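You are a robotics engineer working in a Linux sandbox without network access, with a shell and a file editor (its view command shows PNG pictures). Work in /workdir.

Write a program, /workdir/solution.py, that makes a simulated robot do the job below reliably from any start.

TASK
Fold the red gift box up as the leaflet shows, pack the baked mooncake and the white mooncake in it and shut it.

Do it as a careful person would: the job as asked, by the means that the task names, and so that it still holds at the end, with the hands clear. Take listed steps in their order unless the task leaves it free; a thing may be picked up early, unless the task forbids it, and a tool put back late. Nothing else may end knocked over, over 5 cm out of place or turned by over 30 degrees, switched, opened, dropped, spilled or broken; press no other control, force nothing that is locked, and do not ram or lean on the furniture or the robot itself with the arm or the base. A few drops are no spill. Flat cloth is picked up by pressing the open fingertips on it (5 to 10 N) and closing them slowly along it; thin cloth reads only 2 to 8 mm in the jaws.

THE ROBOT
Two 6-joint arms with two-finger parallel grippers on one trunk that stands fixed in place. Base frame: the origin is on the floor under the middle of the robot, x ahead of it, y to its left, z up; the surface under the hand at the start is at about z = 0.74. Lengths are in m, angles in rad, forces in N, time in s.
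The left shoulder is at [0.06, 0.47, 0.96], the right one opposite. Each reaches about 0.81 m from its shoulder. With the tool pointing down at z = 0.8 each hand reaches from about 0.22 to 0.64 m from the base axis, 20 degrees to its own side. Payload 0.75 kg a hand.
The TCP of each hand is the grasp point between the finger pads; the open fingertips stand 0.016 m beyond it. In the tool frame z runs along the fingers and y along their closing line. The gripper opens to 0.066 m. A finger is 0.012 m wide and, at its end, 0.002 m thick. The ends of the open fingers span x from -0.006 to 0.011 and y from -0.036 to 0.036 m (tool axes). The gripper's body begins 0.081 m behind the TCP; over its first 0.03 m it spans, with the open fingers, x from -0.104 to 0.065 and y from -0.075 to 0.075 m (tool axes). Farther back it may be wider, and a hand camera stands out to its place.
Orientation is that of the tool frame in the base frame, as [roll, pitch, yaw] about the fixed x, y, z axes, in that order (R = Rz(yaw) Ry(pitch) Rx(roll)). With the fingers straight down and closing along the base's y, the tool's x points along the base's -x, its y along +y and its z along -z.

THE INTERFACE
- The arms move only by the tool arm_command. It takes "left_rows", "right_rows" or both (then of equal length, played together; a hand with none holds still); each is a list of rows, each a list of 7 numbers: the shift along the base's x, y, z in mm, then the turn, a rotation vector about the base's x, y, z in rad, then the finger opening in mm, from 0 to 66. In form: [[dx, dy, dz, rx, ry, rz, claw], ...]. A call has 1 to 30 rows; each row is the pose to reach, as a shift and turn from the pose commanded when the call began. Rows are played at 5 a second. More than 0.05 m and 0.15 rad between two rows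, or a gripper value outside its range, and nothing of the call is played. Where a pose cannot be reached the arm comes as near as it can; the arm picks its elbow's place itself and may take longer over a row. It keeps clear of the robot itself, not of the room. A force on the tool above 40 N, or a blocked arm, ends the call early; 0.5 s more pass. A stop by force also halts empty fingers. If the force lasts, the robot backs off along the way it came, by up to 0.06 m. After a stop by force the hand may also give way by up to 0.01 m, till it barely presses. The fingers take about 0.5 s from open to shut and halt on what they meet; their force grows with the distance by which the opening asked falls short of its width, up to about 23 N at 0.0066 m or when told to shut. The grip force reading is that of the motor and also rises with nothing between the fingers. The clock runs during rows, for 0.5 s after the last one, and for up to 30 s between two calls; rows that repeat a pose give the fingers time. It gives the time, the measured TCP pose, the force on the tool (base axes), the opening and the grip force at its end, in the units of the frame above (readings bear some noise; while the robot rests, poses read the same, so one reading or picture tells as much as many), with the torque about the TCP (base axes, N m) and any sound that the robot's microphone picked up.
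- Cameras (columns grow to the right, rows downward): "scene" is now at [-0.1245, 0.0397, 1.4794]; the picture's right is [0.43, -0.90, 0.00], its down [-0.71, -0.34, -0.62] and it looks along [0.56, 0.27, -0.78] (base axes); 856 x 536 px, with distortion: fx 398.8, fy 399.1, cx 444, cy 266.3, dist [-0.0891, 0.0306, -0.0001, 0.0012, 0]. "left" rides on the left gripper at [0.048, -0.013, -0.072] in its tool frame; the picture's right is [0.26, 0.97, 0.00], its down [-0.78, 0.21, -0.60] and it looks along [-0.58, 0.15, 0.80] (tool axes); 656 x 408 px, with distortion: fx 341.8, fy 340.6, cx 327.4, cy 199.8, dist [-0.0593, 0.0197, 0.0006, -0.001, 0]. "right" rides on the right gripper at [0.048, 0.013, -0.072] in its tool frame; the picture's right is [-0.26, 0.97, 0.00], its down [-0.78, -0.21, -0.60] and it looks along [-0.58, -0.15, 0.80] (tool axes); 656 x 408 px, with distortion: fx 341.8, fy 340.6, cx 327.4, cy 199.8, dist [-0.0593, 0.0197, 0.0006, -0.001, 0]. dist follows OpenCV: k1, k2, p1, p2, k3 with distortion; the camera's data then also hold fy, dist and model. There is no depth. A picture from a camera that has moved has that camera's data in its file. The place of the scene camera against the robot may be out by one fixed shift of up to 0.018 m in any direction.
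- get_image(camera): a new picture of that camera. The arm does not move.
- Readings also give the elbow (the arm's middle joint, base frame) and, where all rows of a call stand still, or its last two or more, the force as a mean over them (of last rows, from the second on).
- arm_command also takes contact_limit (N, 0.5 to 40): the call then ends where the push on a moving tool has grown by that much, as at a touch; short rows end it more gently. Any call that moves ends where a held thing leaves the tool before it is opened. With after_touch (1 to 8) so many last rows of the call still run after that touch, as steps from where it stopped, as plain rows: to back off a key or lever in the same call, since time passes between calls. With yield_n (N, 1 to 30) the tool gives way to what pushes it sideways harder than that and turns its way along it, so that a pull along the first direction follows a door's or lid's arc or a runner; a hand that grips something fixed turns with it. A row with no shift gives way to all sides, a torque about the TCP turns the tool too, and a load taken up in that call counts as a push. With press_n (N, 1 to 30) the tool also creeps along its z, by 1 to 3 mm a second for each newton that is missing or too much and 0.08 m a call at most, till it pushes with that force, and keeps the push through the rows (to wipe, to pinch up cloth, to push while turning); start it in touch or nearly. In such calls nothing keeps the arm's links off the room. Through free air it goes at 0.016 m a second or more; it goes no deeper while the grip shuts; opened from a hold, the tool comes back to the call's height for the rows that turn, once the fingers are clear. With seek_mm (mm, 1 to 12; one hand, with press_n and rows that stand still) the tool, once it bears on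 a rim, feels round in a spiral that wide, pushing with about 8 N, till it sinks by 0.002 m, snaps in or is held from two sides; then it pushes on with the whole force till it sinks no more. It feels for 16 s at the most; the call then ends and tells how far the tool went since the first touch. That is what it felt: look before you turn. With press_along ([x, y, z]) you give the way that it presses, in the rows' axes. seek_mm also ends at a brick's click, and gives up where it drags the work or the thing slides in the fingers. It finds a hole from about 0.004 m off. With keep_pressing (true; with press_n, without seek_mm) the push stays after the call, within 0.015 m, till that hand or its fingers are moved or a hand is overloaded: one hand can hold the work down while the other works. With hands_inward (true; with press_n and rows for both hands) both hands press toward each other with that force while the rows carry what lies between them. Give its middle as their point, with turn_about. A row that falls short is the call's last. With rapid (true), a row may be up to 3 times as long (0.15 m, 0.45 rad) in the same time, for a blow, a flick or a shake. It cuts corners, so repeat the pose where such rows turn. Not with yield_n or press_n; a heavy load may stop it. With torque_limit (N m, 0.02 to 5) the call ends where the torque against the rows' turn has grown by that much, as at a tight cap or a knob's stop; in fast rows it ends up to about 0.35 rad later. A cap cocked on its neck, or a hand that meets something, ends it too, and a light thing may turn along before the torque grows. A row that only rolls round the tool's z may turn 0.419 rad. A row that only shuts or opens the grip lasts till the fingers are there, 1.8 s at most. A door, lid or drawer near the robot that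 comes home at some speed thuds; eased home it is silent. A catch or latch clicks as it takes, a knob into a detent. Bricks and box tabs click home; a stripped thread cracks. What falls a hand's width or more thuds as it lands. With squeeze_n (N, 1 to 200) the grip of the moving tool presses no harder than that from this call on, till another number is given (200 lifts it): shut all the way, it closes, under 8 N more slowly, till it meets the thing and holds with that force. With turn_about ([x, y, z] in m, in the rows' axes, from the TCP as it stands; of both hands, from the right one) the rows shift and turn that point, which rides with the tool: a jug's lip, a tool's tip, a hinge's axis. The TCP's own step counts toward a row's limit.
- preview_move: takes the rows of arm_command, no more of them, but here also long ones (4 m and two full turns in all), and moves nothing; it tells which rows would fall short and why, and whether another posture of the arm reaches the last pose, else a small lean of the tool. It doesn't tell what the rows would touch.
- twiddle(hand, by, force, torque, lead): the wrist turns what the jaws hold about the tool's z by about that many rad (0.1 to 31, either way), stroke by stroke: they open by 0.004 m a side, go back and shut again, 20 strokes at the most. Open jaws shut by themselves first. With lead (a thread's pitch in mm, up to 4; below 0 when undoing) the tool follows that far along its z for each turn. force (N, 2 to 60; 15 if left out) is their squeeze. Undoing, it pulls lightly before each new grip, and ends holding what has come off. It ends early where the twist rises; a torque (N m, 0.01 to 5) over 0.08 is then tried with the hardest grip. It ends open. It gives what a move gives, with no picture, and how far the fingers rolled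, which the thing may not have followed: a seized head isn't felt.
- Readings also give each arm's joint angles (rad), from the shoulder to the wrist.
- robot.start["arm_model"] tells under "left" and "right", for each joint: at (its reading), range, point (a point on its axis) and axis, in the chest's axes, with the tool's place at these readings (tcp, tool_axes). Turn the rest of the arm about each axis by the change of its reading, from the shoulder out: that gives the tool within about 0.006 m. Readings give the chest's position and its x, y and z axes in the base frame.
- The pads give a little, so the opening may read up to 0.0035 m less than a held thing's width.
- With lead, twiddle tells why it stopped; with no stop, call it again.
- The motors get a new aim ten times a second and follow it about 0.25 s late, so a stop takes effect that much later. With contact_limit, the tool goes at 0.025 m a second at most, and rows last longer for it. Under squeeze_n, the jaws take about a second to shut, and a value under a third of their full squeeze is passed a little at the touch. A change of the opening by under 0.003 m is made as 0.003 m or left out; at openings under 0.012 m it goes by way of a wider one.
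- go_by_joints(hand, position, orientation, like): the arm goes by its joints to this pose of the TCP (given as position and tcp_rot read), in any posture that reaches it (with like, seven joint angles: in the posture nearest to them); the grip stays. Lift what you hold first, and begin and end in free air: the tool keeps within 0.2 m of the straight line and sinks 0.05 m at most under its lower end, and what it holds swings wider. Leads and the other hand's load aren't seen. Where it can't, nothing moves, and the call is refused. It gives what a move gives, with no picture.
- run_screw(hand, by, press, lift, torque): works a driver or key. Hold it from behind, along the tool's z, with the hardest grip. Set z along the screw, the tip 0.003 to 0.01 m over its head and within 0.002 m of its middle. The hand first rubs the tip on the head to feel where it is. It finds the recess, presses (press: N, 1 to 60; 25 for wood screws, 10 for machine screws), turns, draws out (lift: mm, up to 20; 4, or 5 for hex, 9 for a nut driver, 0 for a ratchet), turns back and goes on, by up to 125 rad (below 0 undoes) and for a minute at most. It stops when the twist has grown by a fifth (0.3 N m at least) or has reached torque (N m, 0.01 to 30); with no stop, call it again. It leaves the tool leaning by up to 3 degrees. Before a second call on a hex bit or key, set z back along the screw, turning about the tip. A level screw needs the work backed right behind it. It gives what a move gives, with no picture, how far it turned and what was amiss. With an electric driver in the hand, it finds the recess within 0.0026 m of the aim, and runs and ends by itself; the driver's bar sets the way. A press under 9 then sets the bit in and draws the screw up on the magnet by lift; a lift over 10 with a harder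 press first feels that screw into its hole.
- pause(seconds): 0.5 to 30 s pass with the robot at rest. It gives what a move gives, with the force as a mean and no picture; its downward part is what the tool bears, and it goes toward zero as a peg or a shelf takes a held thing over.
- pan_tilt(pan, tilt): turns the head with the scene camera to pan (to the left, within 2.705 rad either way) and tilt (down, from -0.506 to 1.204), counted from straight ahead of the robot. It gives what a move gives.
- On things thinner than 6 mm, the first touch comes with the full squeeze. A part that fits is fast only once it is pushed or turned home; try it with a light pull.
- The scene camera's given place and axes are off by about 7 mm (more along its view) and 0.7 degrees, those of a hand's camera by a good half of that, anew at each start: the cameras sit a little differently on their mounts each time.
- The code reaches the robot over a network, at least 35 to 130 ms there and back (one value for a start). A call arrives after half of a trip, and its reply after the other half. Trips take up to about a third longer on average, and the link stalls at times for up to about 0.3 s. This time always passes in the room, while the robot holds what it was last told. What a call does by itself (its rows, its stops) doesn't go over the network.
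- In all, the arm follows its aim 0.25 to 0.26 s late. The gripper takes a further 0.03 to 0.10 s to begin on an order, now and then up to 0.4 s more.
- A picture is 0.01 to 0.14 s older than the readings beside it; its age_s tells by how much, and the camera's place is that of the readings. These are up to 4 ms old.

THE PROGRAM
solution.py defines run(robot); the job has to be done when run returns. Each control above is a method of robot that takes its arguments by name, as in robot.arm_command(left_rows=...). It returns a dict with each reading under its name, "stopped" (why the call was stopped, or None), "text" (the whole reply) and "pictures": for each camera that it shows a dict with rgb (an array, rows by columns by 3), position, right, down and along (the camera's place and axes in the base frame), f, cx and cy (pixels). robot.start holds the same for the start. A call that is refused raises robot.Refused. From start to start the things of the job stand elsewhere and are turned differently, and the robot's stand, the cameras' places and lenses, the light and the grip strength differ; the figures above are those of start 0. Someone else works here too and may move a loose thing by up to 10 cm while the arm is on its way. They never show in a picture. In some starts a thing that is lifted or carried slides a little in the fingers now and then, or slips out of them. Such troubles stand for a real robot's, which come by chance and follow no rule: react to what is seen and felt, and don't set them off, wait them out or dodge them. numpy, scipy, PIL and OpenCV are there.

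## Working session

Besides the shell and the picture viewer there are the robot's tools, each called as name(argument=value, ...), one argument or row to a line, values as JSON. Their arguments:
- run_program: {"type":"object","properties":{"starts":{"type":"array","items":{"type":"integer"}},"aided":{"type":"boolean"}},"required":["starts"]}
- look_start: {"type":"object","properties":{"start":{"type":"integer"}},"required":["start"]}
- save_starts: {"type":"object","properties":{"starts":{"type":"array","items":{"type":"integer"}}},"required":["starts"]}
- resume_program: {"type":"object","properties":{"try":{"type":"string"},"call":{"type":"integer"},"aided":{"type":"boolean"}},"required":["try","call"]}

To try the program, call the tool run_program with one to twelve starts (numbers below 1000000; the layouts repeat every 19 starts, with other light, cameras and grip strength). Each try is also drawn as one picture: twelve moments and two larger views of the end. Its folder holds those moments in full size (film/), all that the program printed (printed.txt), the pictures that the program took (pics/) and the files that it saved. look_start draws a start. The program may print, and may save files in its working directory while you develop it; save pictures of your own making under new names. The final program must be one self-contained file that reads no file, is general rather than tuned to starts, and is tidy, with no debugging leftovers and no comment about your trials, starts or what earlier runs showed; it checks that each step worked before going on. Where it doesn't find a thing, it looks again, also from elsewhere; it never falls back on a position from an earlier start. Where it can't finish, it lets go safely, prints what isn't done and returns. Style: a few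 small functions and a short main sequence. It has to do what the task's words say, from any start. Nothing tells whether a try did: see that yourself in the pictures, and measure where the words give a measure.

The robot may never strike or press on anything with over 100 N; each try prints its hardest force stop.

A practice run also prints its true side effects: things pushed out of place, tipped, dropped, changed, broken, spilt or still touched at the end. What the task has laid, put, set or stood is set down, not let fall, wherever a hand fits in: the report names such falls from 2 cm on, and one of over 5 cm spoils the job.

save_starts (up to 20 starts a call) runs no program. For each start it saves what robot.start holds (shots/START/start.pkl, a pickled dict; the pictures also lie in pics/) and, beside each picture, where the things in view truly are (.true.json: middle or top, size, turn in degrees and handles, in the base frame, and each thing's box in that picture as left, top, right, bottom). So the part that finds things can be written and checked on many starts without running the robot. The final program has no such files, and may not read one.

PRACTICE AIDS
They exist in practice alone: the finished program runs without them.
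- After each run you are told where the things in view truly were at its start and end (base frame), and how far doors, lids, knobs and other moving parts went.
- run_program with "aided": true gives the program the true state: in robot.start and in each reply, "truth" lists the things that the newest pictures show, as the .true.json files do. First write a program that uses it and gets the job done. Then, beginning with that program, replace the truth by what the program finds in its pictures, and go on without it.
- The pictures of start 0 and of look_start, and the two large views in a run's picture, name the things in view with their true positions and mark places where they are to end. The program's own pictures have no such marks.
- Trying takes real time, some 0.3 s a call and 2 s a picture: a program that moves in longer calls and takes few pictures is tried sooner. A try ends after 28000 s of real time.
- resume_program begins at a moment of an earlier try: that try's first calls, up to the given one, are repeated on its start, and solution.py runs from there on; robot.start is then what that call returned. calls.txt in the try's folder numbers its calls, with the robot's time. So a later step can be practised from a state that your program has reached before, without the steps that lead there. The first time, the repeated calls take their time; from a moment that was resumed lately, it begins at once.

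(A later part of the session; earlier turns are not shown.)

```bash
cd /workdir; cat dev/world.py; cat dev/vis.py
```

```text
# ---------------------------------------------------------------- what is known
CAKE_RADIUS, CAKE_HEIGHT = 27.5, 31.0
PLATFORM = (182, 872)                      # the robot's own platform lies nearer and lower than this


class World:
    """The arms and the box, with one joint estimate of the arms' errors and the box's place."""
    ARM_SPREAD = np.r_[np.radians([0.8, 0.8, 0.8, 2.5, 3, 4]), 7, 7, 7, np.radians([0.4, 0.4, 0.4])]
    JITTER = np.r_[[0.45] * 3, [0.002] * 3]

    def __init__(self, robot):
        self.robot = robot
        self.arms = self.left, self.right = Arm(robot, 'left'), Arm(robot, 'right')
        self.state = np.zeros(27)
        self.left.error, self.right.error, self.place = self.state[:12], self.state[12:24], self.state[24:]
        self.spread = np.diag(np.r_[self.ARM_SPREAD, self.ARM_SPREAD, 0, 0, 0] ** 2)
        self.angles = {name: 0.0 for name in PANELS}
        self.doubt = {}                    # of the hinges that have been bent, in degrees
        self.cakes, self.edge = [], None

    def other(self, arm):
        return self.right if arm is self.left else self.left

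    def box(self, place=None):
        x, y, yaw = self.place if place is None else place
        return frame(spin(Z, yaw), (x, y, TABLE))

    def panel(self, name):
        return self.box() @ fold(self.angles)[name]

    def hinge(self, name):
        """A frame on this hinge: x leads away from it in the parent's plane, z is the parent's inward normal."""
        parent, point, away, _ = PANELS[name]
        return self.panel(parent) @ frame(np.array([(*away, 0), np.cross(Z, (*away, 0)), Z]).T, (*point, CARD / 2))

    def loosen(self, shift, turn):
        """The box may have moved by about so many mm and degrees."""
        self.spread[24:, 24:] += np.diag([shift, shift, np.radians(turn)]) ** 2

    def expect(self, name, angle, doubt):
        self.angles[name], self.doubt[name] = angle, doubt

    def view(self, arm):
        view = self.lens = View(self.robot.get_image(camera=arm.side)['pictures'][arm.side])
        if arm.mount is None:
            arm.mount = fit_fingers(view, inv(view.pose) @ arm.read, arm.opening)
        return view

    def look(self, arm, *unsure):
        """Update the estimate from this hand's picture, seeking the unsure hinges anew. False if it doesn't fit."""
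        view = self.view(arm)
        if arm.mount is None:
            return False
        part = slice(0, 12) if arm is self.left else slice(12, 24)

        def seen(state):
            return arm.mount @ inv(arm.pose(state[part])) @ self.box(state[24:])

        box, G = seen(self.state), np.zeros((6, 27))
        for i in range(27):
            change = seen(self.state + 1e-4 * np.eye(27)[i]) @ inv(box)
            G[:, i] = np.r_[apply(change, PIVOT) - PIVOT, rotvec(change[:3, :3])] / 1e-4
        spread = G @ self.spread @ G.T + np.diag(self.JITTER ** 2)
        fit = find_edges(view, box, spread, self.angles, self.doubt, unsure)
        DEBUG(self, arm, view, box, fit, spread, unsure)
        if fit is None or fit.count < 40 or fit.share < 0.6 or any(fit.support[n] < 12 or fit.doubt[n] > 2.5 for n in unsure):
            return False
        gain = self.spread @ G.T @ inv(spread)
        self.state += gain @ fit.step
        self.spread -= gain @ (spread - fit.spread) @ gain.T
        self.angles, self.doubt = fit.angles, {name: max(doubt, 1.5) for name, doubt in fit.doubt.items()}
        return True

    def viewpoints(self, arm, names):
        """Poses of this hand from which these panels show their angles well, the best first."""
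        target = np.mean([apply(self.panel(n), (*np.mean(PANELS[n][3], 0), 0)) for n in names], 0)
        other = hull(self.other(arm).aim, self.other(arm).gap, 10)
        views = []
        for tilt, heading, distance in product((5, 30), range(0, 360, 30), (170, 220)):
            R = lean(bearing(SHOULDER[arm.side] - target), tilt, heading)
            views.append(Move(arm, [(frame(R, target - R @ apply(inv(arm.mount), np.array([0, -0.15, 1]) * distance)), 66)]))
        views = self.rank(views, np.vstack([self.obstacles(), other]))
        for view in views:
            T = view.path[0][0]
            box = arm.mount @ inv(T) @ self.box()
            hands = apply(arm.mount @ inv(T), np.vstack([hull(T, 66), other]))
            panels, points, pixels, normals = box_edges(self.lens, box, self.angles, masked=False)
            clear = cKDTree(self.lens.pixels(hands[hands[:, 2] > 15])).query(pixels)[0] > 20
            worth = [min(clear[~np.isin(panels, family(names))].sum(), 150) / 3]
            for name in names:
                turned = apply(box, carry(fold({**self.angles, name: self.angles[name] + 1}), panels, points))
                worth.append(np.minimum(abs(((self.lens.pixels(turned) - pixels) * normals).sum(1)), 1.5)[clear].sum())
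            view.penalty = view.cost / 2 + sum(apart(arm.aim, T)) / 600 + sum(20 / (value + 1) for value in worth)
        return [view.path[0][0] for view in sorted(views, key=lambda view: view.penalty)]

    def inspect(self, arm, *names):
        """Find the box's place and measure these hinges, from several places if need be."""
        if not names and self.look(arm):
            return
        tried = []
        for T in self.viewpoints(arm, names or ['bottom']):
            if len(tried) < 4 and all(apart(T, A)[1] > 35 for A in tried):
                tried.append(T)
                self.travel(arm, T, 66)
                if self.look(arm, *names):
                    return
                self.loosen(8, 4)
        raise Trouble(f"cannot make out the box's {' and '.join(names) or 'place'}")

    def obstacles(self, spare=()):
        """Points on the cakes and on the raised panels, except the spared ones."""
        names = np.array(list(PANELS))[CHART[SURFACE[:, 1] + 250, SURFACE[:, 0] + 250]]
        card = apply(self.box(), carry(fold(self.angles), names, SURFACE + Z * CARD / 2))
        return np.vstack([card[(card[:, 2] > TABLE + 8) & ~np.isin(names, spare)], np.zeros((1, 3))]
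                         + [cake + CAKE for cake in self.cakes])

    def cost(self, arm, poses, obstacles):
        """How awkward these (pose, opening) pairs are for the arm; from 1 on they cannot be used."""
        costs = [strain(arm.side, pose[0]) for pose in poses]
        if max(costs) >= 1:
            return max(costs) + 10
        for T, gap, *_ in poses:
            x, y, z = (points := hull(T, gap)).T
            room = min(obstacles.query(points, distance_upper_bound=20)[0].min(), z[:len(BODY)].min() - TABLE,
                       np.maximum(x - PLATFORM[0], z - PLATFORM[1]).min() + 4, self.beyond(points).min())
            costs.append(max(16 - room, 0) / 12)
        return max(costs) + 0.1 * np.mean(costs) - 0.1

    def beyond(self, points):
        """How far these points keep from what stands around the free part of the table."""
        x, y, z = points.T
        return np.minimum(np.max([self.edge + 310 + np.minimum(0.5 * (z - TABLE), 70) - x, y - 120, z - 1020], 0),
                          np.max([self.edge + 170 - x, 430 - y, z - 1020], 0))

    def rank(self, options, obstacles):
        """The usable ones of these moves, the least awkward first."""
        tree = cKDTree(obstacles)
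        moves = [SimpleNamespace(**{**vars(move), 'cost': self.cost(move.arm, sample(move.path), tree)}) for move in options]
        return sorted((move for move in moves if move.cost < 1), key=lambda move: move.cost + move.penalty)

    def travel(self, arm, T, gap=None, spare=()):
        """Take the hand there by a way that keeps clear of everything."""
        gap, other = arm.gap if gap is None else gap, self.other(arm)
        obstacles = cKDTree(np.vstack([self.obstacles(spare), hull(other.aim, other.gap, 6)]))

        def lifted(A, height):
            return frame(p=Z * max(TABLE + height - A[2, 3], 0)) @ A

        def awkward(way):
            poses = [(between(arm.side, A, B, share), max(gap, arm.gap)) for A, B in zip([arm.aim] + way, way)
                     for share in np.linspace(0, 1, 3 + int(apart(A, B)[0] / 20 + apart(A, B)[1] / 10))[1:-1]]
            return self.cost(arm, poses, obstacles)

        ways = [[T]] + [[lifted(arm.aim, height), *via, lifted(T, height), T]
                        for via in ([], [REST[arm.side]]) for height in (90, 130, 180, 250)]
        enough = max(0.6, self.cost(arm, [(arm.aim, arm.gap), (T, gap)], obstacles) + 0.05)
        way = next((way for way in ways if awkward(way) < enough), None) or min(ways, key=awkward)
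        arm.follow([(A, gap) for A in way], 40)

    def park(self, arm):
        if apart(arm.aim, REST[arm.side])[0] > 20:
            self.travel(arm, REST[arm.side])


def sample(path):
    return path[::len(path) // 6 + 1] + path[-1:] * (len(path) > 5)


SURFACE = np.array([(x, y, 0) for x in range(-132, 133, 6) for y in range(-160, 240, 6) if CHART[y + 250, x + 250] >= 0])
CAKE = np.array([(r * np.cos(a), r * np.sin(a), z) for a in np.arange(0, 6.28, 0.3)
                 for r, z in ((CAKE_RADIUS, 8), (CAKE_RADIUS, 19), (CAKE_RADIUS, CAKE_HEIGHT), (13, CAKE_HEIGHT))])
REST = {'left': frame(lean(0, 0, 60), (290, 370, 930)), 'right': frame(lean(0, 0, 120), (290, -270, 930))}

# ---------------------------------------------------------------- pictures
PIVOT = np.array([0, 0, 100.0])            # near the fingertips, in a hand camera's frame


class View:
    """A picture with its camera, and maps of what is red card and what is dark robot."""

    def __init__(self, picture):
        self.pose = frame(np.array([picture[k] for k in ('right', 'down', 'along')]).T,
                          np.array(picture['position']) * 1000)
        self.picture = picture
        self.focal = np.array([picture['f'], picture.get('fy', picture['f'])])
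        self.middle = np.array([picture['cx'], picture['cy']])
        self.dist = np.array(picture.get('dist', np.zeros(5)))
        self.rgb = cv2.GaussianBlur(np.float32(picture['rgb']), (0, 0), 0.8)
        self.log = np.log(self.rgb + 8)
        r, g, b = self.log.transpose(2, 0, 1)
        self.red = np.clip((r - g - np.maximum(g - b, 0) - 0.28) / 0.2, 0, 1)
        light = self.rgb.max(2)
        dark = (light < 0.5 * np.percentile(light, 97)) & (self.red < 0.3)
        self.dark = np.float32(cv2.morphologyEx(np.uint8(dark), cv2.MORPH_OPEN, np.ones((7, 7))))
        self.near_dark = cv2.dilate(self.dark, np.ones((7, 7)))

    def pixels(self, points):
        """Points in the camera's frame to pixels."""
        depth = np.maximum(points[..., 2], 5)
        x, y = np.clip(points[..., 0] / depth, -2, 2), np.clip(points[..., 1] / depth, -2, 2)
        k1, k2, p1, p2, _ = self.dist
        rr = x * x + y * y
        gain = 1 + k1 * rr + k2 * rr * rr
        return self.middle + self.focal * np.stack([x * gain + 2 * p1 * x * y + p2 * (rr + 2 * x * x),
                                                    y * gain + 2 * p2 * x * y + p1 * (rr + 2 * y * y)], -1)

    def rays(self, pixels):
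        K = np.array([[self.focal[0], 0, self.middle[0]], [0, self.focal[1], self.middle[1]], [0, 0, 1]])
        flat = cv2.undistortPoints(np.float64(pixels).reshape(-1, 1, 2), K, self.dist)[:, 0]
        return np.c_[flat, np.ones(len(flat))]

    def sample(self, image, pixels):
        return cv2.remap(image, np.float32(pixels), None, cv2.INTER_LINEAR, borderMode=cv2.BORDER_REPLICATE)

    def holds(self, pixels, margin=3):
        return ((pixels > margin) & (pixels < np.array(self.red.shape[::-1]) - margin)).all(-1)

    def card_edges(self, pixels, normals, reach):
        """How strongly red card ends at each whole step along the normals, within the reach."""
        line = pixels[:, None] + np.arange(-reach - 4, reach + 5)[None, :, None] * normals[:, None]
        log, red, dark = (self.sample(image, line) for image in (self.log, self.red, self.dark))
        step = np.linalg.norm(log[:, 5:-3] - log[:, 3:-5], axis=2)
        return step * red[:, 2:-6] * (1 - np.maximum(dark[:, 8:], dark[:, 6:-2])) * self.holds(line[:, 4:-4])


def peaks(strength, floor):
    """For each row the offset of the best peak from the middle, near ones preferred, and whether there is one."""
    reach = strength.shape[1] // 2
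    offsets = np.arange(-reach, reach + 1)
    a, b, c = strength[:, :-2], strength[:, 1:-1], strength[:, 2:]
    worth = np.where((b >= a) & (b > c) & (b > floor), np.minimum(b, 0.5), 0) * (1 - 0.7 * abs(offsets[1:-1]) / reach)
    rows, best = np.arange(len(b)), worth.argmax(1)
    a, b, c = a[rows, best], b[rows, best], c[rows, best]
    return offsets[best + 1] + 0.5 * (a - c) / np.minimum(a - 2 * b + c, -1e-6), worth[rows, best] > 0


def image_edges(view, points, tangents, outward):
    """Pixels and outward image normals of edge points given in the camera's frame."""
    pixels = view.pixels(points)
    normals = (view.pixels(points + tangents) - pixels)[:, ::-1] * (1, -1)
    normals *= np.sign(((view.pixels(points + outward) - pixels) * normals).sum(1))[:, None]
    return pixels, normals / (np.linalg.norm(normals, axis=1)[:, None] + 1e-9)


def box_edges(view, box, angles, skip=(), masked=True):
    """The box's edges as they should appear; box is its frame in the camera's frame."""
    names, points, normals = visible_edges(inv(box)[:3, 3], angles)
    frames = {name: box @ T for name, T in fold(angles).items()}
    placed = carry(frames, names, points)
    pixels, across = image_edges(view, placed, carry(frames, names, points + np.cross(normals, Z)) - placed,
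                                 carry(frames, names, points + normals) - placed)
    keep = view.holds(pixels) & (placed[:, 2] > 20) & ~np.isin(names, skip)
    if masked and keep.any():
        keep[keep] = view.sample(view.near_dark, pixels[keep, None])[:, 0] < 0.5
    return names[keep], points[keep], pixels[keep], across[keep]


def scan_hinge(view, box, angles, name, skip):
    """The angle of this hinge that suits the picture best, whatever was expected."""
    def support(angle):
        _, _, pixels, normals = box_edges(view, box, {**angles, name: angle}, skip)
        strength = view.card_edges(pixels, normals, 3) * (1 - abs(np.arange(-3, 4)) / 8) if len(pixels) else np.zeros((0, 1))
        return (np.interp(strength.max(1), (0.03, 0.15), (-0.6, 0.6)).sum()) - min(abs(angle - angles[name]) / 8, 4)

    return max(np.arange(-20., 150, 2), key=support)


def fit_box(view, box, spread, angles, free, reaches, x, skip=()):
    """Move the box (a frame in the camera's frame) and its free hinges onto the picture's edges.

    spread is the covariance of its shift and turn about the fingertips, free the uncertainty of each
    free hinge. Gives that shift and turn, their covariance, the angles, and the share of edges found."""
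    scale = scipy.linalg.block_diag(np.linalg.cholesky(spread), np.diag(list(free.values())))

    def state(x):
        x = scale @ x
        return nudge(PIVOT, x[:6]) @ box, {**angles, **{n: angles.get(n, 0) + d for n, d in zip(free, x[6:])}}

    def project(x):
        T, bends = state(x)
        return view.pixels(apply(T, carry(fold(bends), names, points)))

    for reach in reaches:
        names, points, pixels, normals = box_edges(view, *state(x), skip)
        if len(names) < 10:
            return None
        offset, found = peaks(view.card_edges(pixels, normals, reach), 0.08)
        J = np.stack([((project(x + 0.01 * e) - pixels) * normals).sum(1) / 0.01 for e in np.eye(len(x))], 1)
        step, H = robust_step(J, offset, found, x, max(reach / 6, 0.6), 0.15)
        x += step
    good = found & (abs(offset - J @ step) < 1.5)
    spread = scale @ inv(H) @ scale.T
    return SimpleNamespace(step=(scale @ x)[:6], spread=spread[:6, :6], angles=state(x)[1],
                           doubt=dict(zip(free, np.sqrt(np.diag(spread)[6:]))),
                           support={n: np.where(good, 1, -2)[np.isin(names, family([n]))].sum() for n in free},
                           count=good.sum(), share=good.mean(), box=state(x)[0],
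                           info=dict(pixels=pixels, res=offset - J @ step, found=found, names=names))


def find_edges(view, box, spread, angles, doubt, unsure):
    """The best fit from several starts: first without the unsure hinges, which are then sought one by one."""
    wide = np.sqrt(np.trace(spread[:3, :3])) > 6 or any(d > 6 for n, d in doubt.items() if n not in unsure)
    fit = None
    for seed in range(12):
        new = fit_box(view, box, spread, angles, doubt, (40, 40) * int(wide) + (24, 14, 8, 5, 3, 3),
                      np.random.default_rng(seed).normal(size=6 + len(doubt)) * (seed > 0), family(unsure))
        if new and (fit is None or new.count > fit.count):
            fit = new
        if fit and fit.share > 0.8 - 0.03 * seed:
            break
    if fit and unsure:
        angles = dict(fit.angles)
        for i, name in enumerate(unsure):
            angles[name] = scan_hinge(view, fit.box, angles, name, family(unsure[i + 1:]))
        start = np.r_[np.linalg.solve(np.linalg.cholesky(spread), fit.step), np.zeros(len(doubt))]
        fit = fit_box(view, box, spread, angles, {**doubt, **dict.fromkeys(unsure, 6)}, (8, 5, 3, 3), start)
    return fit


def finger_edges(gap):
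    """Points, tangents and outward directions along the outline of both fingertips (tool frame)."""
    rows = []
    for side in (1, -1):
        a, b, a_up, b_up = (np.array([[8.75, 0.4, 16.85], [-1.3, 0, 15.95], [15, 13.55, -14], [-18.5, 4.6, -34]])
                            + Y * gap / 2) * (1, side, 1)
        for start, end, outward in ((a, a_up, X), (b, b_up, -X), (a, b, Z)):
            rows += [(point, unit(end - start), outward) for point in np.linspace(start, end, 14)[2:-2]]
    return [np.array(column) for column in zip(*rows)]


def fit_fingers(view, tool, gap):
    """The tool's frame in the camera's frame, from the outline of the fingertips; None if they don't show."""
    points, tangents, outward = finger_edges(gap)
    sigma, x = np.array([4, 4, 5, 0.004, 0.004, 0.004]), np.zeros(6)

    def state(x):
        return nudge(np.zeros(3), x * sigma) @ tool

    for reach in (45, 45, 30, 15, 8, 4, 3):
        T = state(x)
        pixels, normals = image_edges(view, apply(T, points), tangents @ T[:3, :3].T, outward @ T[:3, :3].T)
        line = pixels[:, None] + np.arange(-reach - 4, reach + 5)[None, :, None] * normals[:, None]
        light, dark = view.sample(view.rgb.max(2), line), view.sample(view.dark, line)
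        offset, found = peaks((light[:, 5:-3] - light[:, 3:-5]) / 200 * dark[:, :-8] * (1 - dark[:, 8:]), 0.08)
        J = np.stack([((view.pixels(apply(state(x + 0.01 * e), points)) - pixels) * normals).sum(1) / 0.01
                      for e in np.eye(6)], 1)
        step = robust_step(J, offset, found, x, max(reach / 5, 0.5))[0]
        x += step
    return state(x) if (found & (abs(offset - J @ step) < 1)).mean() > 0.85 else None


def robust_step(J, offset, found, x, scale, worth=1.0):
    """A least-squares step that shrugs off false matches; x is in units of its own uncertainty."""
    step = np.zeros(len(x))
    for _ in range(8):
        weight = worth * found / (scale ** 2 + (offset - J @ step) ** 2)
        H = J.T @ (J * weight[:, None]) + np.eye(len(x))
        step = np.linalg.solve(H, J.T @ (weight * offset) - x)
    return step, H
```

```bash
cd /workdir; cat dev/steps.py; cat dev/x2.py dev/e26.py dev/dbg.py
```

```text
# ---------------------------------------------------------------- folding
def bearing(vector):
    return np.degrees(np.arctan2(vector[1], vector[0]))


def raised(T, height):
    return frame(p=Z * height) @ T


def Move(arm, path, penalty=0.0, **details):
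    return SimpleNamespace(arm=arm, path=path, penalty=penalty, **details)


def holds(world, arm, spots):
    """Ways of pressing the card on the table at one of these spots."""
    moves = []
    for rank, spot in enumerate(spots):
        point = apply(world.box(), (*spot, CARD))
        home = bearing(SHOULDER[arm.side] - point)
        for azimuth, tilt in product(home + np.array([-50, -25, 0, 25, 50]), (15, 30, 40, 47)):
            moves.append(Move(arm, [(fingertip(lean(azimuth, tilt, azimuth + 90), point), 0)], 0.05 * rank, point=point))
    return moves


def pair(world, moves, spots, spare, what):
    """The best of these moves together with a way for the other hand to hold the box."""
    obstacles, pairs = world.obstacles(), []
    usable = {arm: world.rank(holds(world, world.other(arm), spots), obstacles) for arm in world.arms}
    for move in world.rank([move for move in moves if usable[move.arm]], world.obstacles(spare))[:30]:
        if pairs and move.cost + move.penalty > pairs[0][0]:
            break
        swept = np.vstack([hull(T, gap, 6) for T, gap, *_ in move.path[::len(move.path) // 8 + 1]])
        for holder in world.rank(usable[move.arm], np.vstack([obstacles, swept]))[:1]:
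            lever = abs(np.cross(holder.point - move.point, move.line)[2]) if hasattr(move, 'line') else 0
            pairs.append((move.cost + move.penalty + 0.7 * holder.cost ** 2 + holder.penalty + lever / 100, move, holder))
            pairs.sort(key=lambda pair: pair[0])
    if not pairs:
        raise Trouble(f'no room to {what}')
    NOTE(what, *pairs[0][1:])
    return pairs[0][1:]


def hold(world, move, force=15):
    T = move.path[0][0]
    world.travel(move.arm, raised(T, 20), 0)
    move.arm.follow([(T,), (T, 0, -Z * force)], 7)
    world.loosen(2, 1)


def drag(world, goal, spots):
    """Slide the box to this place, without turning it, under a pressed fingertip."""
    for _ in range(4):
        shift = np.r_[goal - world.place[:2], 0]
        if np.linalg.norm(shift) < 6:
            return
        moves = [Move(arm, [(frame(p=shift * share) @ move.path[0][0], 0) for share in (0, 1)], move.penalty)
                 for arm in world.arms for move in holds(world, arm, spots)]
        move = best(world, moves, world.obstacles(), 'slide the box')
        world.park(world.other(move.arm))
        hold(world, move, 13)
        move.arm.go(move.path[1][0], 0, -13 * Z, 12)
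        move.arm.go(pace=7)
        move.arm.rise(60, 66)
        world.place[:2] += shift[:2]
        world.loosen(2 + np.linalg.norm(shift) / 20, 2)
        world.inspect(move.arm)
    raise Trouble('the box does not slide')


def best(world, moves, obstacles, what):
    moves = world.rank(moves, obstacles)
    if not moves:
        raise Trouble(f'no room to {what}')
    NOTE(what, moves[0])
    return moves[0]


def on_flap(hinge, length, how, angle, gap=66, bite=0.0):
    """The pose with the finger at the lower edge of a flap at this angle, its tip reaching so far past that edge."""
    R, finger, along = how
    out, up = rot(-Y, angle) @ X, rot(-Y, angle) @ Z
    face = unit(hinge[:3, :3].T @ R @ (0, finger * 0.09, -1) * (1, 0, 1))
    point = length * out - CARD / 2 * up + along * Y - bite * (face if face[0] < out[0] else out)
    return fingertip(R, apply(hinge, point), finger, gap)


def arc(hinge, length, how, start, end):
    """The way of a finger that pushes a flap over by its face."""
    path = []
    for angle in np.linspace(start, end, int((end - start) / 7) + 2):
        bite = max(np.clip(length * np.sin(np.radians(start)) - 1, 0, 12), np.interp(angle, (45, 75), (0, 12)))
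        push = rot(-Y, angle) @ (-np.interp(angle, (30, 70), (8, 0)), 0, 0.3 * min(angle - start, 10))
        gap = np.interp(angle, (95, 140), (66, 24))
        path.append((on_flap(hinge, length, how, angle, gap, bite), gap, hinge[:3, :3] @ push))
    return path


def sweeps(world, name, length, alongs, end):
    hinge, moves = world.hinge(name), []
    out, side = hinge[:3, 0], hinge[:3, 1]
    for arm, along, tilt, slant, finger in product(world.arms, alongs, (8, 12), range(-40, 41, 10), (1, -1)):
        how = rot(side, tilt) @ rot(out, slant) @ lean(0, 0, bearing(finger * out)), finger, along
        if strain(arm.side, fingertip(how[0], hinge[:3, 3])) < 1.2:
            moves.append(Move(arm, arc(hinge, length, how, 0, end), tilt / 20 + abs(slant) / 150, how=how,
                              point=apply(hinge, along * Y), line=out))
    return moves


def come_to_edge(arm, edge, out):
    arm.follow([(frame(p=12 * out + 20 * Z) @ edge, 66), (frame(p=5 * out + 3 * Z) @ edge,)], 20)
    arm.settle()


def prise(world, arm, name, length, how):
    """Nip the edge of a flat flap and lift it, following the fingertip as it is read, till the flap stays off the table."""
    hinge = raised(world.hinge(name), -1)
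    out, edge = hinge[:3, 0], on_flap(hinge, length, how, 0)
    nip = 10 + 3 * unit((edge[:3, 3] - SHOULDER[arm.side]) * (1, 1, 0)) @ -out
    come_to_edge(arm, edge, out)
    arm.follow([(frame(p=4 * out) @ edge, 66, -3 * Z), (edge, 66, -3 * Z - 2 * out), (edge, 66, -3 * Z - 0.6 * nip * out)], 4)
    first, angle, extra, slip = arm.pose()[:3, 3], 0.0, 0.0, [4]
    for step in (4, 6) + (7,) * int(length / 5):
        goal = angle + np.degrees(step / length)
        arm.follow([(on_flap(hinge, length, how, goal), 66, extra * Z - nip * out)], 2.5)
        outward, _, height = (arm.pose()[:3, 3] - first) @ hinge[:3, :3]
        angle = np.degrees(np.arcsin(np.clip(height / length, 0, 1)))
        slip.append(-outward - length * (1 - np.cos(np.radians(angle))))
        extra = np.clip(extra + 0.3 * np.radians(goal - angle) * length, 0, 7)
        if angle > 33 or slip[-1] > slip[-2] + 4.5:
            break
    print('   prise',name,'%.0f'%angle,np.array(slip[1:]),truth(arm.reply)[0].get(name))
    arm.follow([(frame(p=6 * out) @ on_flap(hinge, length, how, 25),), (frame(p=12 * out) @ on_flap(hinge, length, how, 20),)], 8)
    arm.rise(55)
    world.expect(name, 0.54 * max(angle - 10, 0), 4)
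    world.loosen(3, 1.5)


def sweep(world, arm, name, length, how, end, wait):
    """Push a lifted flap over to this angle, hold it there a while and let it come back."""
    hinge = world.hinge(name)
    path, out = arc(hinge, length, how, world.angles[name], end), hinge[:3, 0]
    come_to_edge(arm, path[0][0], out)
    arm.follow(path, 6)
    rep(world, arm, ' end', how[1])
    arm.robot.pause(seconds=wait)
    rest = 0.6 * (end - 9)
    back = arc(hinge, length, how, rest - 8, end)[::-1]
    arm.follow([(frame(p=out * 12 * i / len(back)) @ T, gap) for i, (T, gap, _) in enumerate(back)], 15)
    arm.rise(50, 66)
    world.expect(name, rest, 8)
    world.loosen(2, 1)


def crease(world, name, length, alongs, spots, end, enough, wait=8):
    """Bend a flat flap far over, so that it stays up; the other hand holds the box."""
    move, holder = pair(world, sweeps(world, name, length, alongs, end), spots, family([name]), 'fold the ' + name)
    arm = move.arm
    world.park(arm)
    hold(world, holder, 18)
    world.travel(arm, frame(p=world.hinge(name)[:3, 0] * 15 + Z * 45) @ move.path[0][0], 66)
    world.inspect(arm)
    for _ in range(10):
        if world.angles[name] < 7:
            prise(world, arm, name, length, move.how)
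        else:
            sweep(world, arm, name, length, move.how, end, wait)
            world.inspect(arm, name)
            print(name,'seen %.1f'%world.angles[name],tstr(arm.reply))
            if world.angles[name] > enough:
                holder.arm.rise(40)
                return
            world.travel(arm, frame(p=world.hinge(name)[:3, 0] * 15 + Z * 45) @ on_flap(world.hinge(name), length, move.how, world.angles[name]))
        world.look(arm)
    raise Trouble(f'the {name} does not stay up')


def straddle(hinge, axis, finger, angle, inside, clear):
    """The pose and opening with one finger behind an ear at this angle and the other inside or outside its side."""
    axis, turn, up = hinge[:3, :3].T @ axis, rot(-Y, angle), np.sign(hinge[2, 1]) * Y
    faces = [(turn @ X * (40 if inside else 36), -turn @ Z, 0, finger),
             (-16 * X, Z, clear, -finger) if inside else (-X * np.interp(angle, (30, 100), (22, 34)), -Z, clear, -finger)]
    tips = [point + 10 * normal for point, normal, _, _ in faces]
    for _ in range(4):
        across = tips[0] - tips[1] - axis * ((tips[0] - tips[1]) @ axis)
        gap, across = min(np.linalg.norm(across), 66), unit(across) * finger
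        R = np.array([np.cross(across, axis), across, axis]).T
        T = frame(R, np.mean(tips, 0) - R @ TIP)
        for tip, (point, normal, room, side) in zip(tips, faces):
            points = apply(T, (FINGER + Y * gap / 2) * (1, side, 1))
            tip += normal * (CARD / 2 + room - ((points[points @ up < 27] - point) @ normal).min())
    return hinge @ T, gap


def round_corner(hinge, how, start, end, inside):
    angles = np.linspace(start - 15, end, int((end - start) / 9) + 3)
    return [straddle(hinge, *how, angle, inside, np.interp(angle, (start - 15, start + (5 if inside else 60)), (6, 0)))
            for angle in angles]


def turn_ear(world, arm, name, how, end, inside):
    path = round_corner(world.hinge(name), how, world.angles[name], end, inside)
    (T, gap), rest = path[0], 0.56 * (end - 9)
    world.travel(arm, raised(T, 45), gap)
    arm.go(T, pace=12)
    for i in range(0,len(path),3):
        arm.follow(path[i:i+3], 6, squeeze_n=10)
        print('   ',i,len(path),round(arm.opening,1),round(arm.reply[arm.side+'_gripper_force']),tstr(arm.reply))
    world.robot.pause(seconds=2)
    arm.follow(round_corner(world.hinge(name), how, rest, end, inside)[::-1], 12, squeeze_n=200)
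    arm.rise(45, 66)
    world.expect(name, rest, 6)
    world.expect(PANELS[name][0], world.angles[PANELS[name][0]], 4)
    world.loosen(2, 1)


def fold_ear(world, name):
    """Bend an ear in against a finger inside its side, then pinch it flat to the side, so that it stays turned in."""
    x, y = np.sign(PANELS[name][1]) * (-1, 1)
    spots = [(40 * x, 20 * y), (40 * x, -20 * y), (0, -30 * y), (45 * x, 62 * y)]
    for _ in range(4):
        hinge, moves = world.hinge(name), []
        for arm, finger, turn, tilt in product(world.arms, (1, -1), (-50, 0, 50), (0, 10, 18, 26)):
            how = lean(bearing(SHOULDER[arm.side] - hinge[:3, 3]) + turn, tilt, 0)[:, 2], finger
            path = [straddle(hinge, *how, *stage, 0) for stage in ((-15, 1), (45, 1), (100, 1), (35, 0), (165, 0))]
            moves.append(Move(arm, path, 4 * (1 - abs(how[0] @ hinge[:3, 1])), how=how))
        move, holder = pair(world, moves, spots, [name, PANELS[name][0]], 'fold the ' + name)
        arm = move.arm
        world.park(arm)
        hold(world, holder, 15)
        world.travel(arm, raised(move.path[0][0], 55), 66)
        world.look(arm)
        if world.angles[name] < 40:
            turn_ear(world, arm, name, move.how, 100, True)
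            world.look(arm)
            print(name,'seen %.1f'%world.angles[name],tstr(arm.reply))
        turn_ear(world, arm, name, move.how, 165, False)
        world.inspect(arm, name)
        holder.arm.rise(40)
        print(name,'seen %.1f'%world.angles[name],tstr(arm.reply))
        if world.angles[name] > 72:
            return
    raise Trouble(f'the {name} does not stay in')
def toward(arm,p):
    d=SHOULDER[arm.side]-p; return np.degrees(np.arctan2(d[1],d[0]))
def calib(w,arm):
    c=w.box()[:3,3]; az=toward(arm,c); n=rot(Z,az)@X
    first=True
    for r,dz,daz,tilt,roll in ((20,200,0,5,0),(40,130,60,25,50),(30,110,-60,25,-40),(20,90,0,0,100),(40,80,0,0,-100),(30,70,0,10,0)):
        for extra in range(0,200,5):
            R=rot(rot(Z,az)@Y,min(extra,40-tilt))@lean(az+daz,tilt,az-90+roll); T=frame(R,c+n*(r+max(0,extra-40)*2)+Z*dz)
            if strain(arm.side,T)<0.8: break
        if first: arm.anchor(T); first=False
        else: arm.go(T)
        w.look(arm); arm.aim=arm.pose()
        d=abs(joints(arm.side,arm.read)-arm.q).max()
        if d>0.01: print('joint mismatch',d)
    print(arm.side,np.degrees(arm.error[:6]),arm.error[6:9],w.place[:2],np.degrees(w.place[2]))
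def run(robot):
    w=load(robot,'/workdir/runs/046_start16/w.pkl'); a=w.left; b=w.right
    try:
        for name in ('fear+','fear-','bear+','bear-'):
            fold_ear(w,name)
    finally: save(w)
import pickle
np.set_printoptions(precision=1,suppress=True,linewidth=200)
NAMES={'front wall':'front','wall top':'top','inner wall':'inner','back wall':'back','lid':'lid','lid flap':'flap'}
for a_,b_ in (('right','+'),('left','-')):
    NAMES.update({a_+' side':'side'+b_,a_+' front ear':'fear'+b_,a_+' back ear':'bear'+b_,a_+' lid wing':'wing'+b_})
def truth(o):
    t={x['name'].replace('red gift box','').strip():x for x in o.get('truth') or []}
    return {NAMES[k]:v['now'] for k,v in t.items() if 'now' in v and k in NAMES}, t.get('')
def astr(a): return ' '.join(f'{k}={v:.0f}' for k,v in sorted(a.items()) if abs(v)>1.5)
def tstr(o):
    a,b=truth(o)
    return astr(a)+(f" box {np.array(b['centre'])*1000} {b['yaw']:.0f} t{b['tilt']}" if b else '')
NPIC=[0]
def DEBUG(w,arm,view,box,fit,spread=None,unsure=()):
    NPIC[0]+=1
    pickle.dump((view.picture,box,spread,dict(w.angles),dict(w.doubt),unsure,truth(arm.reply)[0]),open(f'look{NPIC[0]:03d}.pkl','wb'))
    if fit is None: print('look',NPIC[0],'none'); return
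    if fit.share<0.8: print('look',NPIC[0],arm.side[0],'n',fit.count,'share %.2f'%fit.share,'step',fit.step[:3],np.degrees(fit.step[3:]),astr(fit.angles))
    cv2.imwrite(f'look{NPIC[0]:03d}.jpg',draw(view,fit.box,fit.angles,fit.info,1,str(NPIC[0]))[...,::-1])
def tip(side,gap): return np.array([3.7,side*gap/2,16.3])
def rep(w,arm,tag='',s=1):
    B=inv(w.box()); T=B@arm.pose(); A=B@arm.aim
    print(tag,arm.side[0],'tip',apply(T,tip(s,arm.opening)),'err',T[:3,3]-A[:3,3],'gap %.0f'%arm.opening,'F',np.array(arm.reply[arm.side+'_wrist_force']),'|',tstr(arm.reply))
def save(w,name='w.pkl'):
    pickle.dump(({k:v for k,v in w.__dict__.items() if k not in('robot','left','right','place','arms','lens')},[{k:v for k,v in a.__dict__.items() if k not in('robot','reply','error')} for a in (w.left,w.right)]),open(name,'wb'))
def load(robot,path):
    w=World(robot); d,arms=pickle.load(open(path,'rb')); w.state[:]=d.pop('state'); w.__dict__.update(d)
    for a,d in zip((w.left,w.right),arms): a.__dict__.update(d)
    return w
def start_from_truth(robot):
    w=World(robot); b=truth(robot.start)[1]
    w.place[:]=b['centre'][0]*1000,b['centre'][1]*1000,np.radians(b['yaw']); w.loosen(3,1)
    return w
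def NOTE(what,*moves):
    t='  plan '+what
    for m in moves:
        R=m.path[0][0][:3,:3]
        t+=' | %s cost %.2f tilt %.0f az %.0f cam %.0f'%(m.arm.side[0],m.cost,np.degrees(np.arccos(-R[2,2])),np.degrees(np.arctan2(-R[1,2],-R[0,2])),np.degrees(np.arctan2(R[1,0],R[0,0])))
    print(t)
EDGES=[230,320,185,250,305,185,250,300,290,250,265,245,285,300,270,300,305,255,295]
```

resume_program(
  try="046_start16",
  call=355,
  aided=true,
)

```text
start 16: the program ran to its end; ended at 643 s after 120 calls; force stops 0; side effects: none; picture: runs/048_start16/film.png
truly, at the start (base frame, m): red gift box middle [0.441, 0.205, 0.741], turned -12.0 degrees; baked mooncake middle [0.414, -0.09, 0.755], turned -27.0 degrees; red gift box inside top [0.441, 0.207, 0.743], turned -12.0 degrees; white mooncake middle [0.461, -0.22, 0.755], turned -89.0 degrees; red gift box left front ear middle [0.32, 0.152, 0.741], turned to -0.0 degrees (shut 90.0, open 0.0); red gift box left side middle [0.336, 0.228, 0.741], turned to -0.0 degrees (shut 90.0, open 0.0); red gift box front wall middle [0.425, 0.13, 0.741], turned to -0.0 degrees (shut 90.0, open 0.0); red gift box wall top middle [0.419, 0.102, 0.741], turned to -0.0 degrees (shut 90.0, open 0.0); red gift box inner wall middle [0.413, 0.074, 0.741], turned to -0.0 degrees (shut 90.0, open 0.0); red gift box left back ear middle [0.353, 0.303, 0.741], turned to 0.0 degrees (shut 90.0, open 0.0); red gift box back wall middle [0.457, 0.281, 0.741], turned to -0.0 degrees (shut 90.0, open 0.0); red gift box left lid wing middle [0.381, 0.373, 0.741], turned to 0.0 degrees (shut 90.0, open 0.0); red gift box right front ear middle [0.529, 0.107, 0.741], turned to -0.0 degrees (shut 90.0, open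 0.0); red gift box right side middle [0.546, 0.183, 0.741], turned to -0.0 degrees (shut 90.0, open 0.0); red gift box lid middle [0.473, 0.351, 0.741], turned to -0.0 degrees (shut 90.0, open 0.0); red gift box right back ear middle [0.562, 0.258, 0.741], turned to 0.0 degrees (shut 90.0, open 0.0)
truly, at the end (base frame, m): red gift box middle [0.387, 0.125, 0.741], turned 1.0 degrees; baked mooncake middle [0.414, -0.09, 0.755], turned -27.0 degrees; red gift box inside top [0.387, 0.127, 0.743], turned 1.0 degrees; white mooncake middle [0.461, -0.22, 0.755], turned -89.0 degrees; red gift box front wall middle [0.389, 0.048, 0.742], turned to 0.0 degrees (shut 90.0, open 0.0); red gift box right front ear middle [0.451, 0.08, 0.775], turned to 93.0 degrees (shut 90.0, open 0.0); red gift box left front ear middle [0.326, 0.078, 0.775], turned to 94.6 degrees (shut 90.0, open 0.0); red gift box left back ear middle [0.323, 0.17, 0.775], turned to 93.9 degrees (shut 90.0, open 0.0); red gift box wall top middle [0.39, 0.019, 0.742], turned to 0.1 degrees (shut 90.0, open 0.0); red gift box right side middle [0.477, 0.128, 0.766], turned to 70.7 degrees (shut 90.0, open 0.0); red gift box left side middle [0.297, 0.123, 0.766], turned to 70.8 degrees (shut 90.0, open 0.0); red gift box inner wall middle [0.39, -0.009, 0.742], turned to -0.0 degrees (shut 90.0, open 0.0); red gift box right back ear middle [0.449, 0.174, 0.775], turned to 92.9 degrees (shut 90.0, open 0.0); red gift box back wall middle [0.385, 0.203, 0.741], turned to 0.0 degrees (shut 90.0, open 0.0); red gift box left lid wing middle [0.289, 0.275, 0.742], turned to 0.0 degrees (shut 90.0, open 0.0); red gift box lid middle [0.384, 0.275, 0.742], turned to 0.0 degrees (shut 90.0, open 0.0)
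truly, parts that move: red gift box left front ear turns from 90 (shut) to 0 (open) degrees: -0 at the start, -1.2 to 167.5 on the way, 94.6 at the end; red gift box left side turns from 90 (shut) to 0 (open) degrees: -0 at the start, -0 to 79.7 on the way, 70.8 at the end; red gift box front wall turns from 90 (shut) to 0 (open) degrees: -0 at the start, -0 to 0.4 on the way, 0 at the end; red gift box wall top turns from 90 (shut) to 0 (open) degrees: -0 at the start, -0 to 0.1 on the way, 0.1 at the end; red gift box inner wall turns from 90 (shut) to 0 (open) degrees: -0 at the start, -0 to -0 on the way, -0 at the end; red gift box left back ear turns from 90 (shut) to 0 (open) degrees: 0 at the start, -1.2 to 166.7 on the way, 93.9 at the end; red gift box back wall turns from 90 (shut) to 0 (open) degrees: -0 at the start, -0.5 to 0.1 on the way, 0 at the end; red gift box left lid wing turns from 90 (shut) to 0 (open) degrees: 0 at the start, 0 to 0.1 on the way, 0 at the end
ear+=93 fear-=95 side+=74 side-=73
    0 14 61.9 0 bear+=2 fear+=93 fear-=95 side+=74 side-=74 box [391. 131. 741.] 2 t0
    3 14 59.0 0 bear+=25 fear+=93 fear-=95 side+=74 side-=74 box [391. 131. 741.] 2 t0
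    6 14 49.4 0 bear+=53 fear+=93 fear-=95 side+=73 side-=74 box [391. 131. 741.] 2 t0
    9 14 39.3 0 bear+=78 fear+=93 fear-=95 side+=69 side-=74 box [391. 131. 741.] 2 t0
    12 14 33.8 1 bear+=101 fear+=93 fear-=95 side+=74 side-=74 box [391. 132. 741.] 2 t0
look 8 l n 195 share 0.79 step [-0.1  0.   0.2] [-0.1  0.4 -0.6] bear+=56 fear+=92 fear-=95 side+=72 side-=73
bear+ seen 56.4 bear+=56 fear+=93 fear-=95 side+=72 side-=74 box [391. 132. 741.] 2 t0
    0 15 65.8 0 bear+=56 fear+=93 fear-=95 side+=72 side-=74 box [391. 132. 741.] 2 t0
    3 15 62.9 0 bear+=81 fear+=93 fear-=95 side+=72 side-=74 box [391. 132. 741.] 2 t0
    6 15 52.8 0 bear+=109 fear+=93 fear-=95 side+=70 side-=74 box [391. 132. 741.] 2 t0
    9 15 37.4 0 bear+=137 fear+=93 fear-=95 side+=72 side-=74 box [391. 132. 741.] 2 t0
    12 15 17.7 0 bear+=167 fear+=93 fear-=95 side+=72 side-=74 box [391. 132. 741.] 2 t0
look 10 l n 224 share 0.78 step [0.  0.4 0.2] [-0.  -0.1  0.1] bear+=93 fear+=92 fear-=94 side+=70 side-=75
bear+ seen 92.7 bear+=93 fear+=93 fear-=95 side+=71 side-=74 box [391. 132. 741.] 2 t0
  plan fold the bear- | l cost 0.36 tilt 10 az 179 cam -145 | r cost 0.82 tilt 30 az -95 cam 85
    0 14 59.8 1 bear-=2 fear+=93 fear-=95 side+=71 side-=73 box [389. 129. 741.] 2 t0
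    3 14 57.2 0 bear-=28 fear+=93 fear-=95 side+=71 side-=74 box [389. 129. 741.] 2 t0
    6 14 50.2 0 bear-=52 fear+=93 fear-=95 side+=71 side-=74 box [389. 129. 741.] 2 t0
    9 14 42.4 0 bear-=79 fear+=93 fear-=95 side+=71 side-=73 box [389. 129. 741.] 2 t0
    12 14 33.3 0 bear-=99 fear+=93 fear-=95 side+=71 side-=72 box [389. 129. 741.] 2 t0
bear- seen 51.0 bear-=55 fear+=93 fear-=95 side+=71 side-=70 box [389. 129. 741.] 2 t0
    0 15 66.0 0 bear+=93 bear-=55 fear+=93 fear-=95 side+=71 side-=70 box [389. 129. 741.] 2 t0
    3 15 66.0 0 bear+=93 bear-=82 fear+=93 fear-=95 side+=71 side-=74 box [389. 129. 741.] 2 t0
    6 15 54.3 0 bear+=93 bear-=111 fear+=93 fear-=95 side+=71 side-=76 box [389. 129. 741.] 2 t0
    9 15 34.8 0 bear+=93 bear-=139 fear+=93 fear-=95 side+=71 side-=74 box [389. 129. 741.] 2 t0
    12 15 14.8 0 bear+=93 bear-=166 fear+=93 fear-=95 side+=71 side-=72 box [389. 129. 741.] 2 t0
bear- seen 94.1 bear+=93 bear-=94 fear+=93 fear-=95 side+=71 side-=71 box [389. 129. 741.] 2 t0
```

View /workdir/runs/048_start16/film.png

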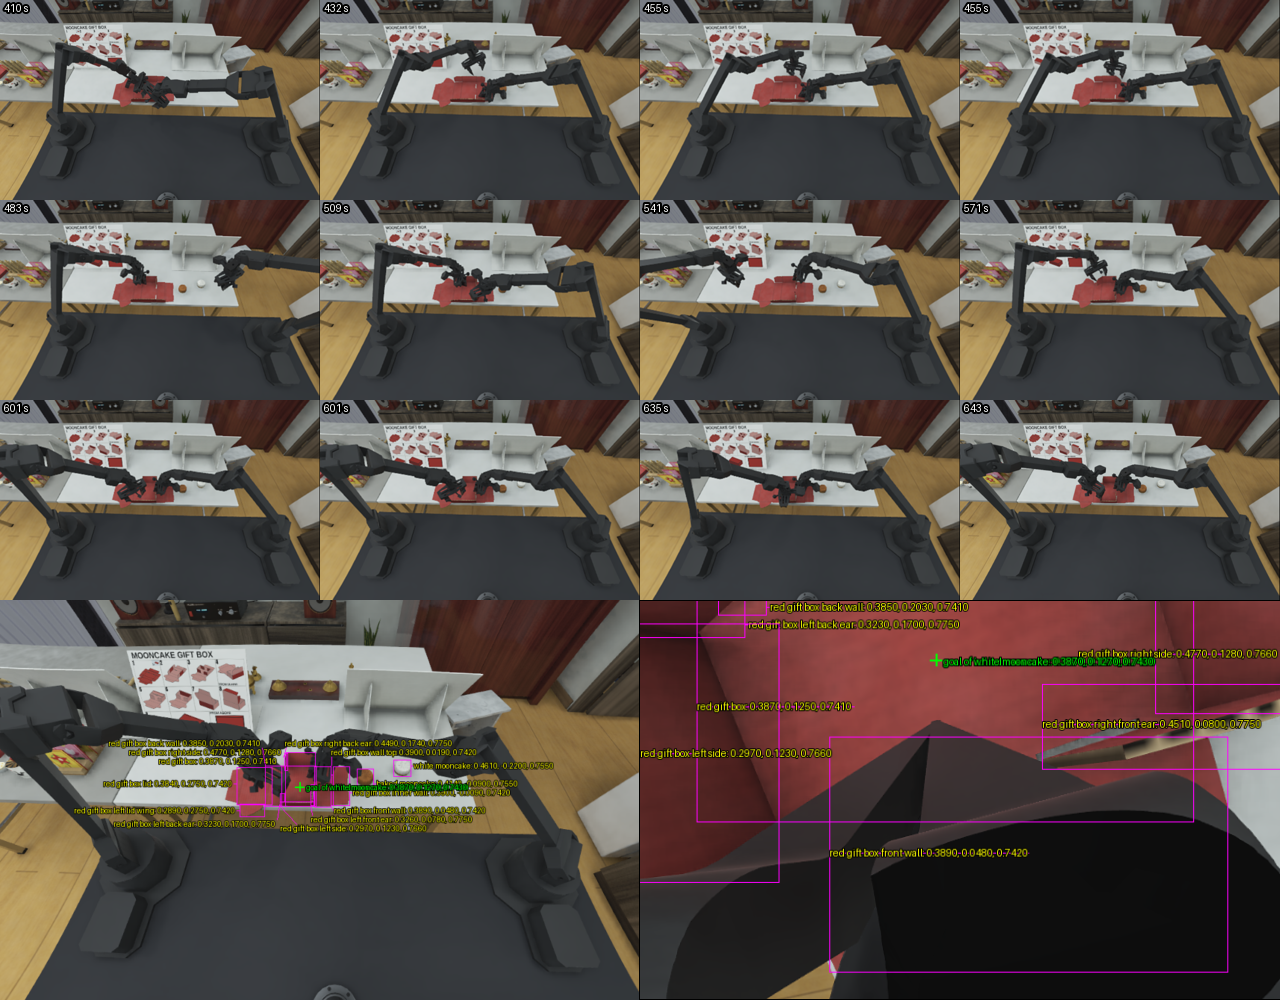

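```bash
cd /workdir; cat runs/048_start16/printed.txt | cut -c1-200 | head -60; tail -3 runs/048_start16/calls.txt | cut -c1-200; ls runs/048_start16 | head -30
```

```text
  plan fold the fear+ | l cost 0.66 tilt 10 az 88 cam -146 | r cost 0.68 tilt 40 az -94 cam 86
    0 14 58.5 0 fear+=2 side+=77 side-=80 box [394. 133. 742.] 1 t0
    3 14 58.8 0 fear+=28 side+=75 side-=80 box [394. 133. 742.] 1 t0
    6 14 52.0 1 fear+=55 side+=76 side-=80 box [394. 133. 742.] 1 t0
    9 14 42.1 0 fear+=78 side+=78 side-=80 box [394. 133. 742.] 1 t0
    12 14 33.3 0 fear+=96 side+=77 side-=80 box [394. 133. 742.] 1 t0
look 2 l n 195 share 0.77 step [-0.6  0.2  0.1] [ 0.  -0.2  0.3] fear+=53 side+=74 side-=80
fear+ seen 53.3 fear+=53 side+=73 side-=80 box [394. 133. 742.] 1 t0
    0 15 66.0 0 fear+=56 side+=73 side-=80 box [394. 133. 742.] 1 t0
    3 15 66.0 0 fear+=81 side+=78 side-=80 box [394. 133. 742.] 1 t0
    6 15 56.2 0 fear+=108 side+=79 side-=80 box [394. 133. 742.] 1 t0
    9 15 39.5 0 fear+=132 side+=77 side-=80 box [394. 133. 742.] 1 t0
    12 15 21.6 0 fear+=159 side+=73 side-=80 box [394. 133. 742.] 1 t0
fear+ seen 93.3 fear+=93 side+=74 side-=80 box [394. 133. 742.] 1 t0
  plan fold the fear- | r cost 0.58 tilt 26 az -115 cam 146 | l cost 0.16 tilt 15 az 90 cam -90
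    0 14 58.0 0 fear+=93 side+=74 side-=79 box [392. 130. 741.] 1 t0
    3 14 52.0 0 fear+=93 fear-=27 side+=74 side-=77 box [392. 130. 741.] 1 t0
    6 14 46.3 0 fear+=93 fear-=54 side+=74 side-=75 box [392. 130. 741.] 1 t0
    9 14 34.6 1 fear+=93 fear-=84 side+=74 side-=74 box [392. 129. 741.] 1 t0
    12 14 25.0 2 fear+=93 fear-=108 side+=74 side-=76 box [393. 129. 741.] 2 t0
fear- seen 60.7 fear+=93 fear-=60 side+=74 side-=73 box [393. 129. 741.] 2 t0
    0 14 62.9 0 fear+=93 fear-=62 side+=74 side-=74 box [393. 129. 741.] 2 t0
    3 14 60.1 0 fear+=93 fear-=90 side+=74 side-=74 box [393. 129. 741.] 2 t0
    6 14 45.5 0 fear+=93 fear-=117 side+=74 side-=74 box [393. 129. 741.] 2 t0
    9 14 28.3 0 fear+=93 fear-=145 side+=74 side-=74 box [393. 129. 741.] 2 t0
    12 14 12.2 1 fear+=93 fear-=167 side+=74 side-=78 box [393. 129. 741.] 2 t0
fear- seen 95.2 fear+=93 fear-=95 side+=74 side-=74 box [393. 129. 741.] 2 t0
  plan fold the bear+ | l cost 0.28 tilt 10 az 96 cam 148 | r cost 0.81 tilt 30 az -95 cam 85
look 7 l n 173 share 0.77 step [ 0.5 -3.4 -3. ] [-0.   0.2 -0.1] fear+=93 fear-=95 side+=74 side-=73
    0 14 61.9 0 bear+=2 fear+=93 fear-=95 side+=74 side-=74 box [391. 131. 741.] 2 t0
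    3 14 59.0 0 bear+=25 fear+=93 fear-=95 side+=74 side-=74 box [391. 131. 741.] 2 t0
    6 14 49.4 0 bear+=53 fear+=93 fear-=95 side+=73 side-=74 box [391. 131. 741.] 2 t0
    9 14 39.3 0 bear+=78 fear+=93 fear-=95 side+=69 side-=74 box [391. 131. 741.] 2 t0
    12 14 33.8 1 bear+=101 fear+=93 fear-=95 side+=74 side-=74 box [391. 132. 741.] 2 t0
look 8 l n 195 share 0.79 step [-0.1  0.   0.2] [-0.1  0.4 -0.6] bear+=56 fear+=92 fear-=95 side+=72 side-=73
bear+ seen 56.4 bear+=56 fear+=93 fear-=95 side+=72 side-=74 box [391. 132. 741.] 2 t0
    0 15 65.8 0 bear+=56 fear+=93 fear-=95 side+=72 side-=74 box [391. 132. 741.] 2 t0
    3 15 62.9 0 bear+=81 fear+=93 fear-=95 side+=72 side-=74 box [391. 132. 741.] 2 t0
    6 15 52.8 0 bear+=109 fear+=93 fear-=95 side+=70 side-=74 box [391. 132. 741.] 2 t0
    9 15 37.4 0 bear+=137 fear+=93 fear-=95 side+=72 side-=74 box [391. 132. 741.] 2 t0
    12 15 17.7 0 bear+=167 fear+=93 fear-=95 side+=72 side-=74 box [391. 132. 741.] 2 t0
look 10 l n 224 share 0.78 step [0.  0.4 0.2] [-0.  -0.1  0.1] bear+=93 fear+=92 fear-=94 side+=70 side-=75
bear+ seen 92.7 bear+=93 fear+=93 fear-=95 side+=71 side-=74 box [391. 132. 741.] 2 t0
  plan fold the bear- | l cost 0.36 tilt 10 az 179 cam -145 | r cost 0.82 tilt 30 az -95 cam 85
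    0 14 59.8 1 bear-=2 fear+=93 fear-=95 side+=71 side-=73 box [389. 129. 741.] 2 t0
    3 14 57.2 0 bear-=28 fear+=93 fear-=95 side+=71 side-=74 box [389. 129. 741.] 2 t0
    6 14 50.2 0 bear-=52 fear+=93 fear-=95 side+=71 side-=74 box [389. 129. 741.] 2 t0
    9 14 42.4 0 bear-=79 fear+=93 fear-=95 side+=71 side-=73 box [389. 129. 741.] 2 t0
    12 14 33.3 0 bear-=99 fear+=93 fear-=95 side+=71 side-=72 box [389. 129. 741.] 2 t0
bear- seen 51.0 bear-=55 fear+=93 fear-=95 side+=71 side-=70 box [389. 129. 741.] 2 t0
    0 15 66.0 0 bear+=93 bear-=55 fear+=93 fear-=95 side+=71 side-=70 box [389. 129. 741.] 2 t0
    3 15 66.0 0 bear+=93 bear-=82 fear+=93 fear-=95 side+=71 side-=74 box [389. 129. 741.] 2 t0
    6 15 54.3 0 bear+=93 bear-=111 fear+=93 fear-=95 side+=71 side-=76 box [389. 129. 741.] 2 t0
    9 15 34.8 0 bear+=93 bear-=139 fear+=93 fear-=95 side+=71 side-=74 box [389. 129. 741.] 2 t0
    12 15 14.8 0 bear+=93 bear-=166 fear+=93 fear-=95 side+=71 side-=72 box [389. 129. 741.] 2 t0
bear- seen 94.1 bear+=93 bear-=94 fear+=93 fear-=95 side+=71 side-=71 box [389. 129. 741.] 2 t0
473 640.2 s arm_command
474 640.3 s get_image
475 642.5 s arm_command
calls.txt
film
film.png
look001.jpg
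look001.pkl
look002.jpg
look002.pkl
look003.jpg
look003.pkl
look004.jpg
look004.pkl
look005.jpg
look005.pkl
look006.jpg
look006.pkl
look007.jpg
look007.pkl
look008.jpg
look008.pkl
look009.jpg
look009.pkl
look010.jpg
look010.pkl
look011.jpg
look011.pkl
look012.jpg
look012.pkl
look013.jpg
look013.pkl
pics
```

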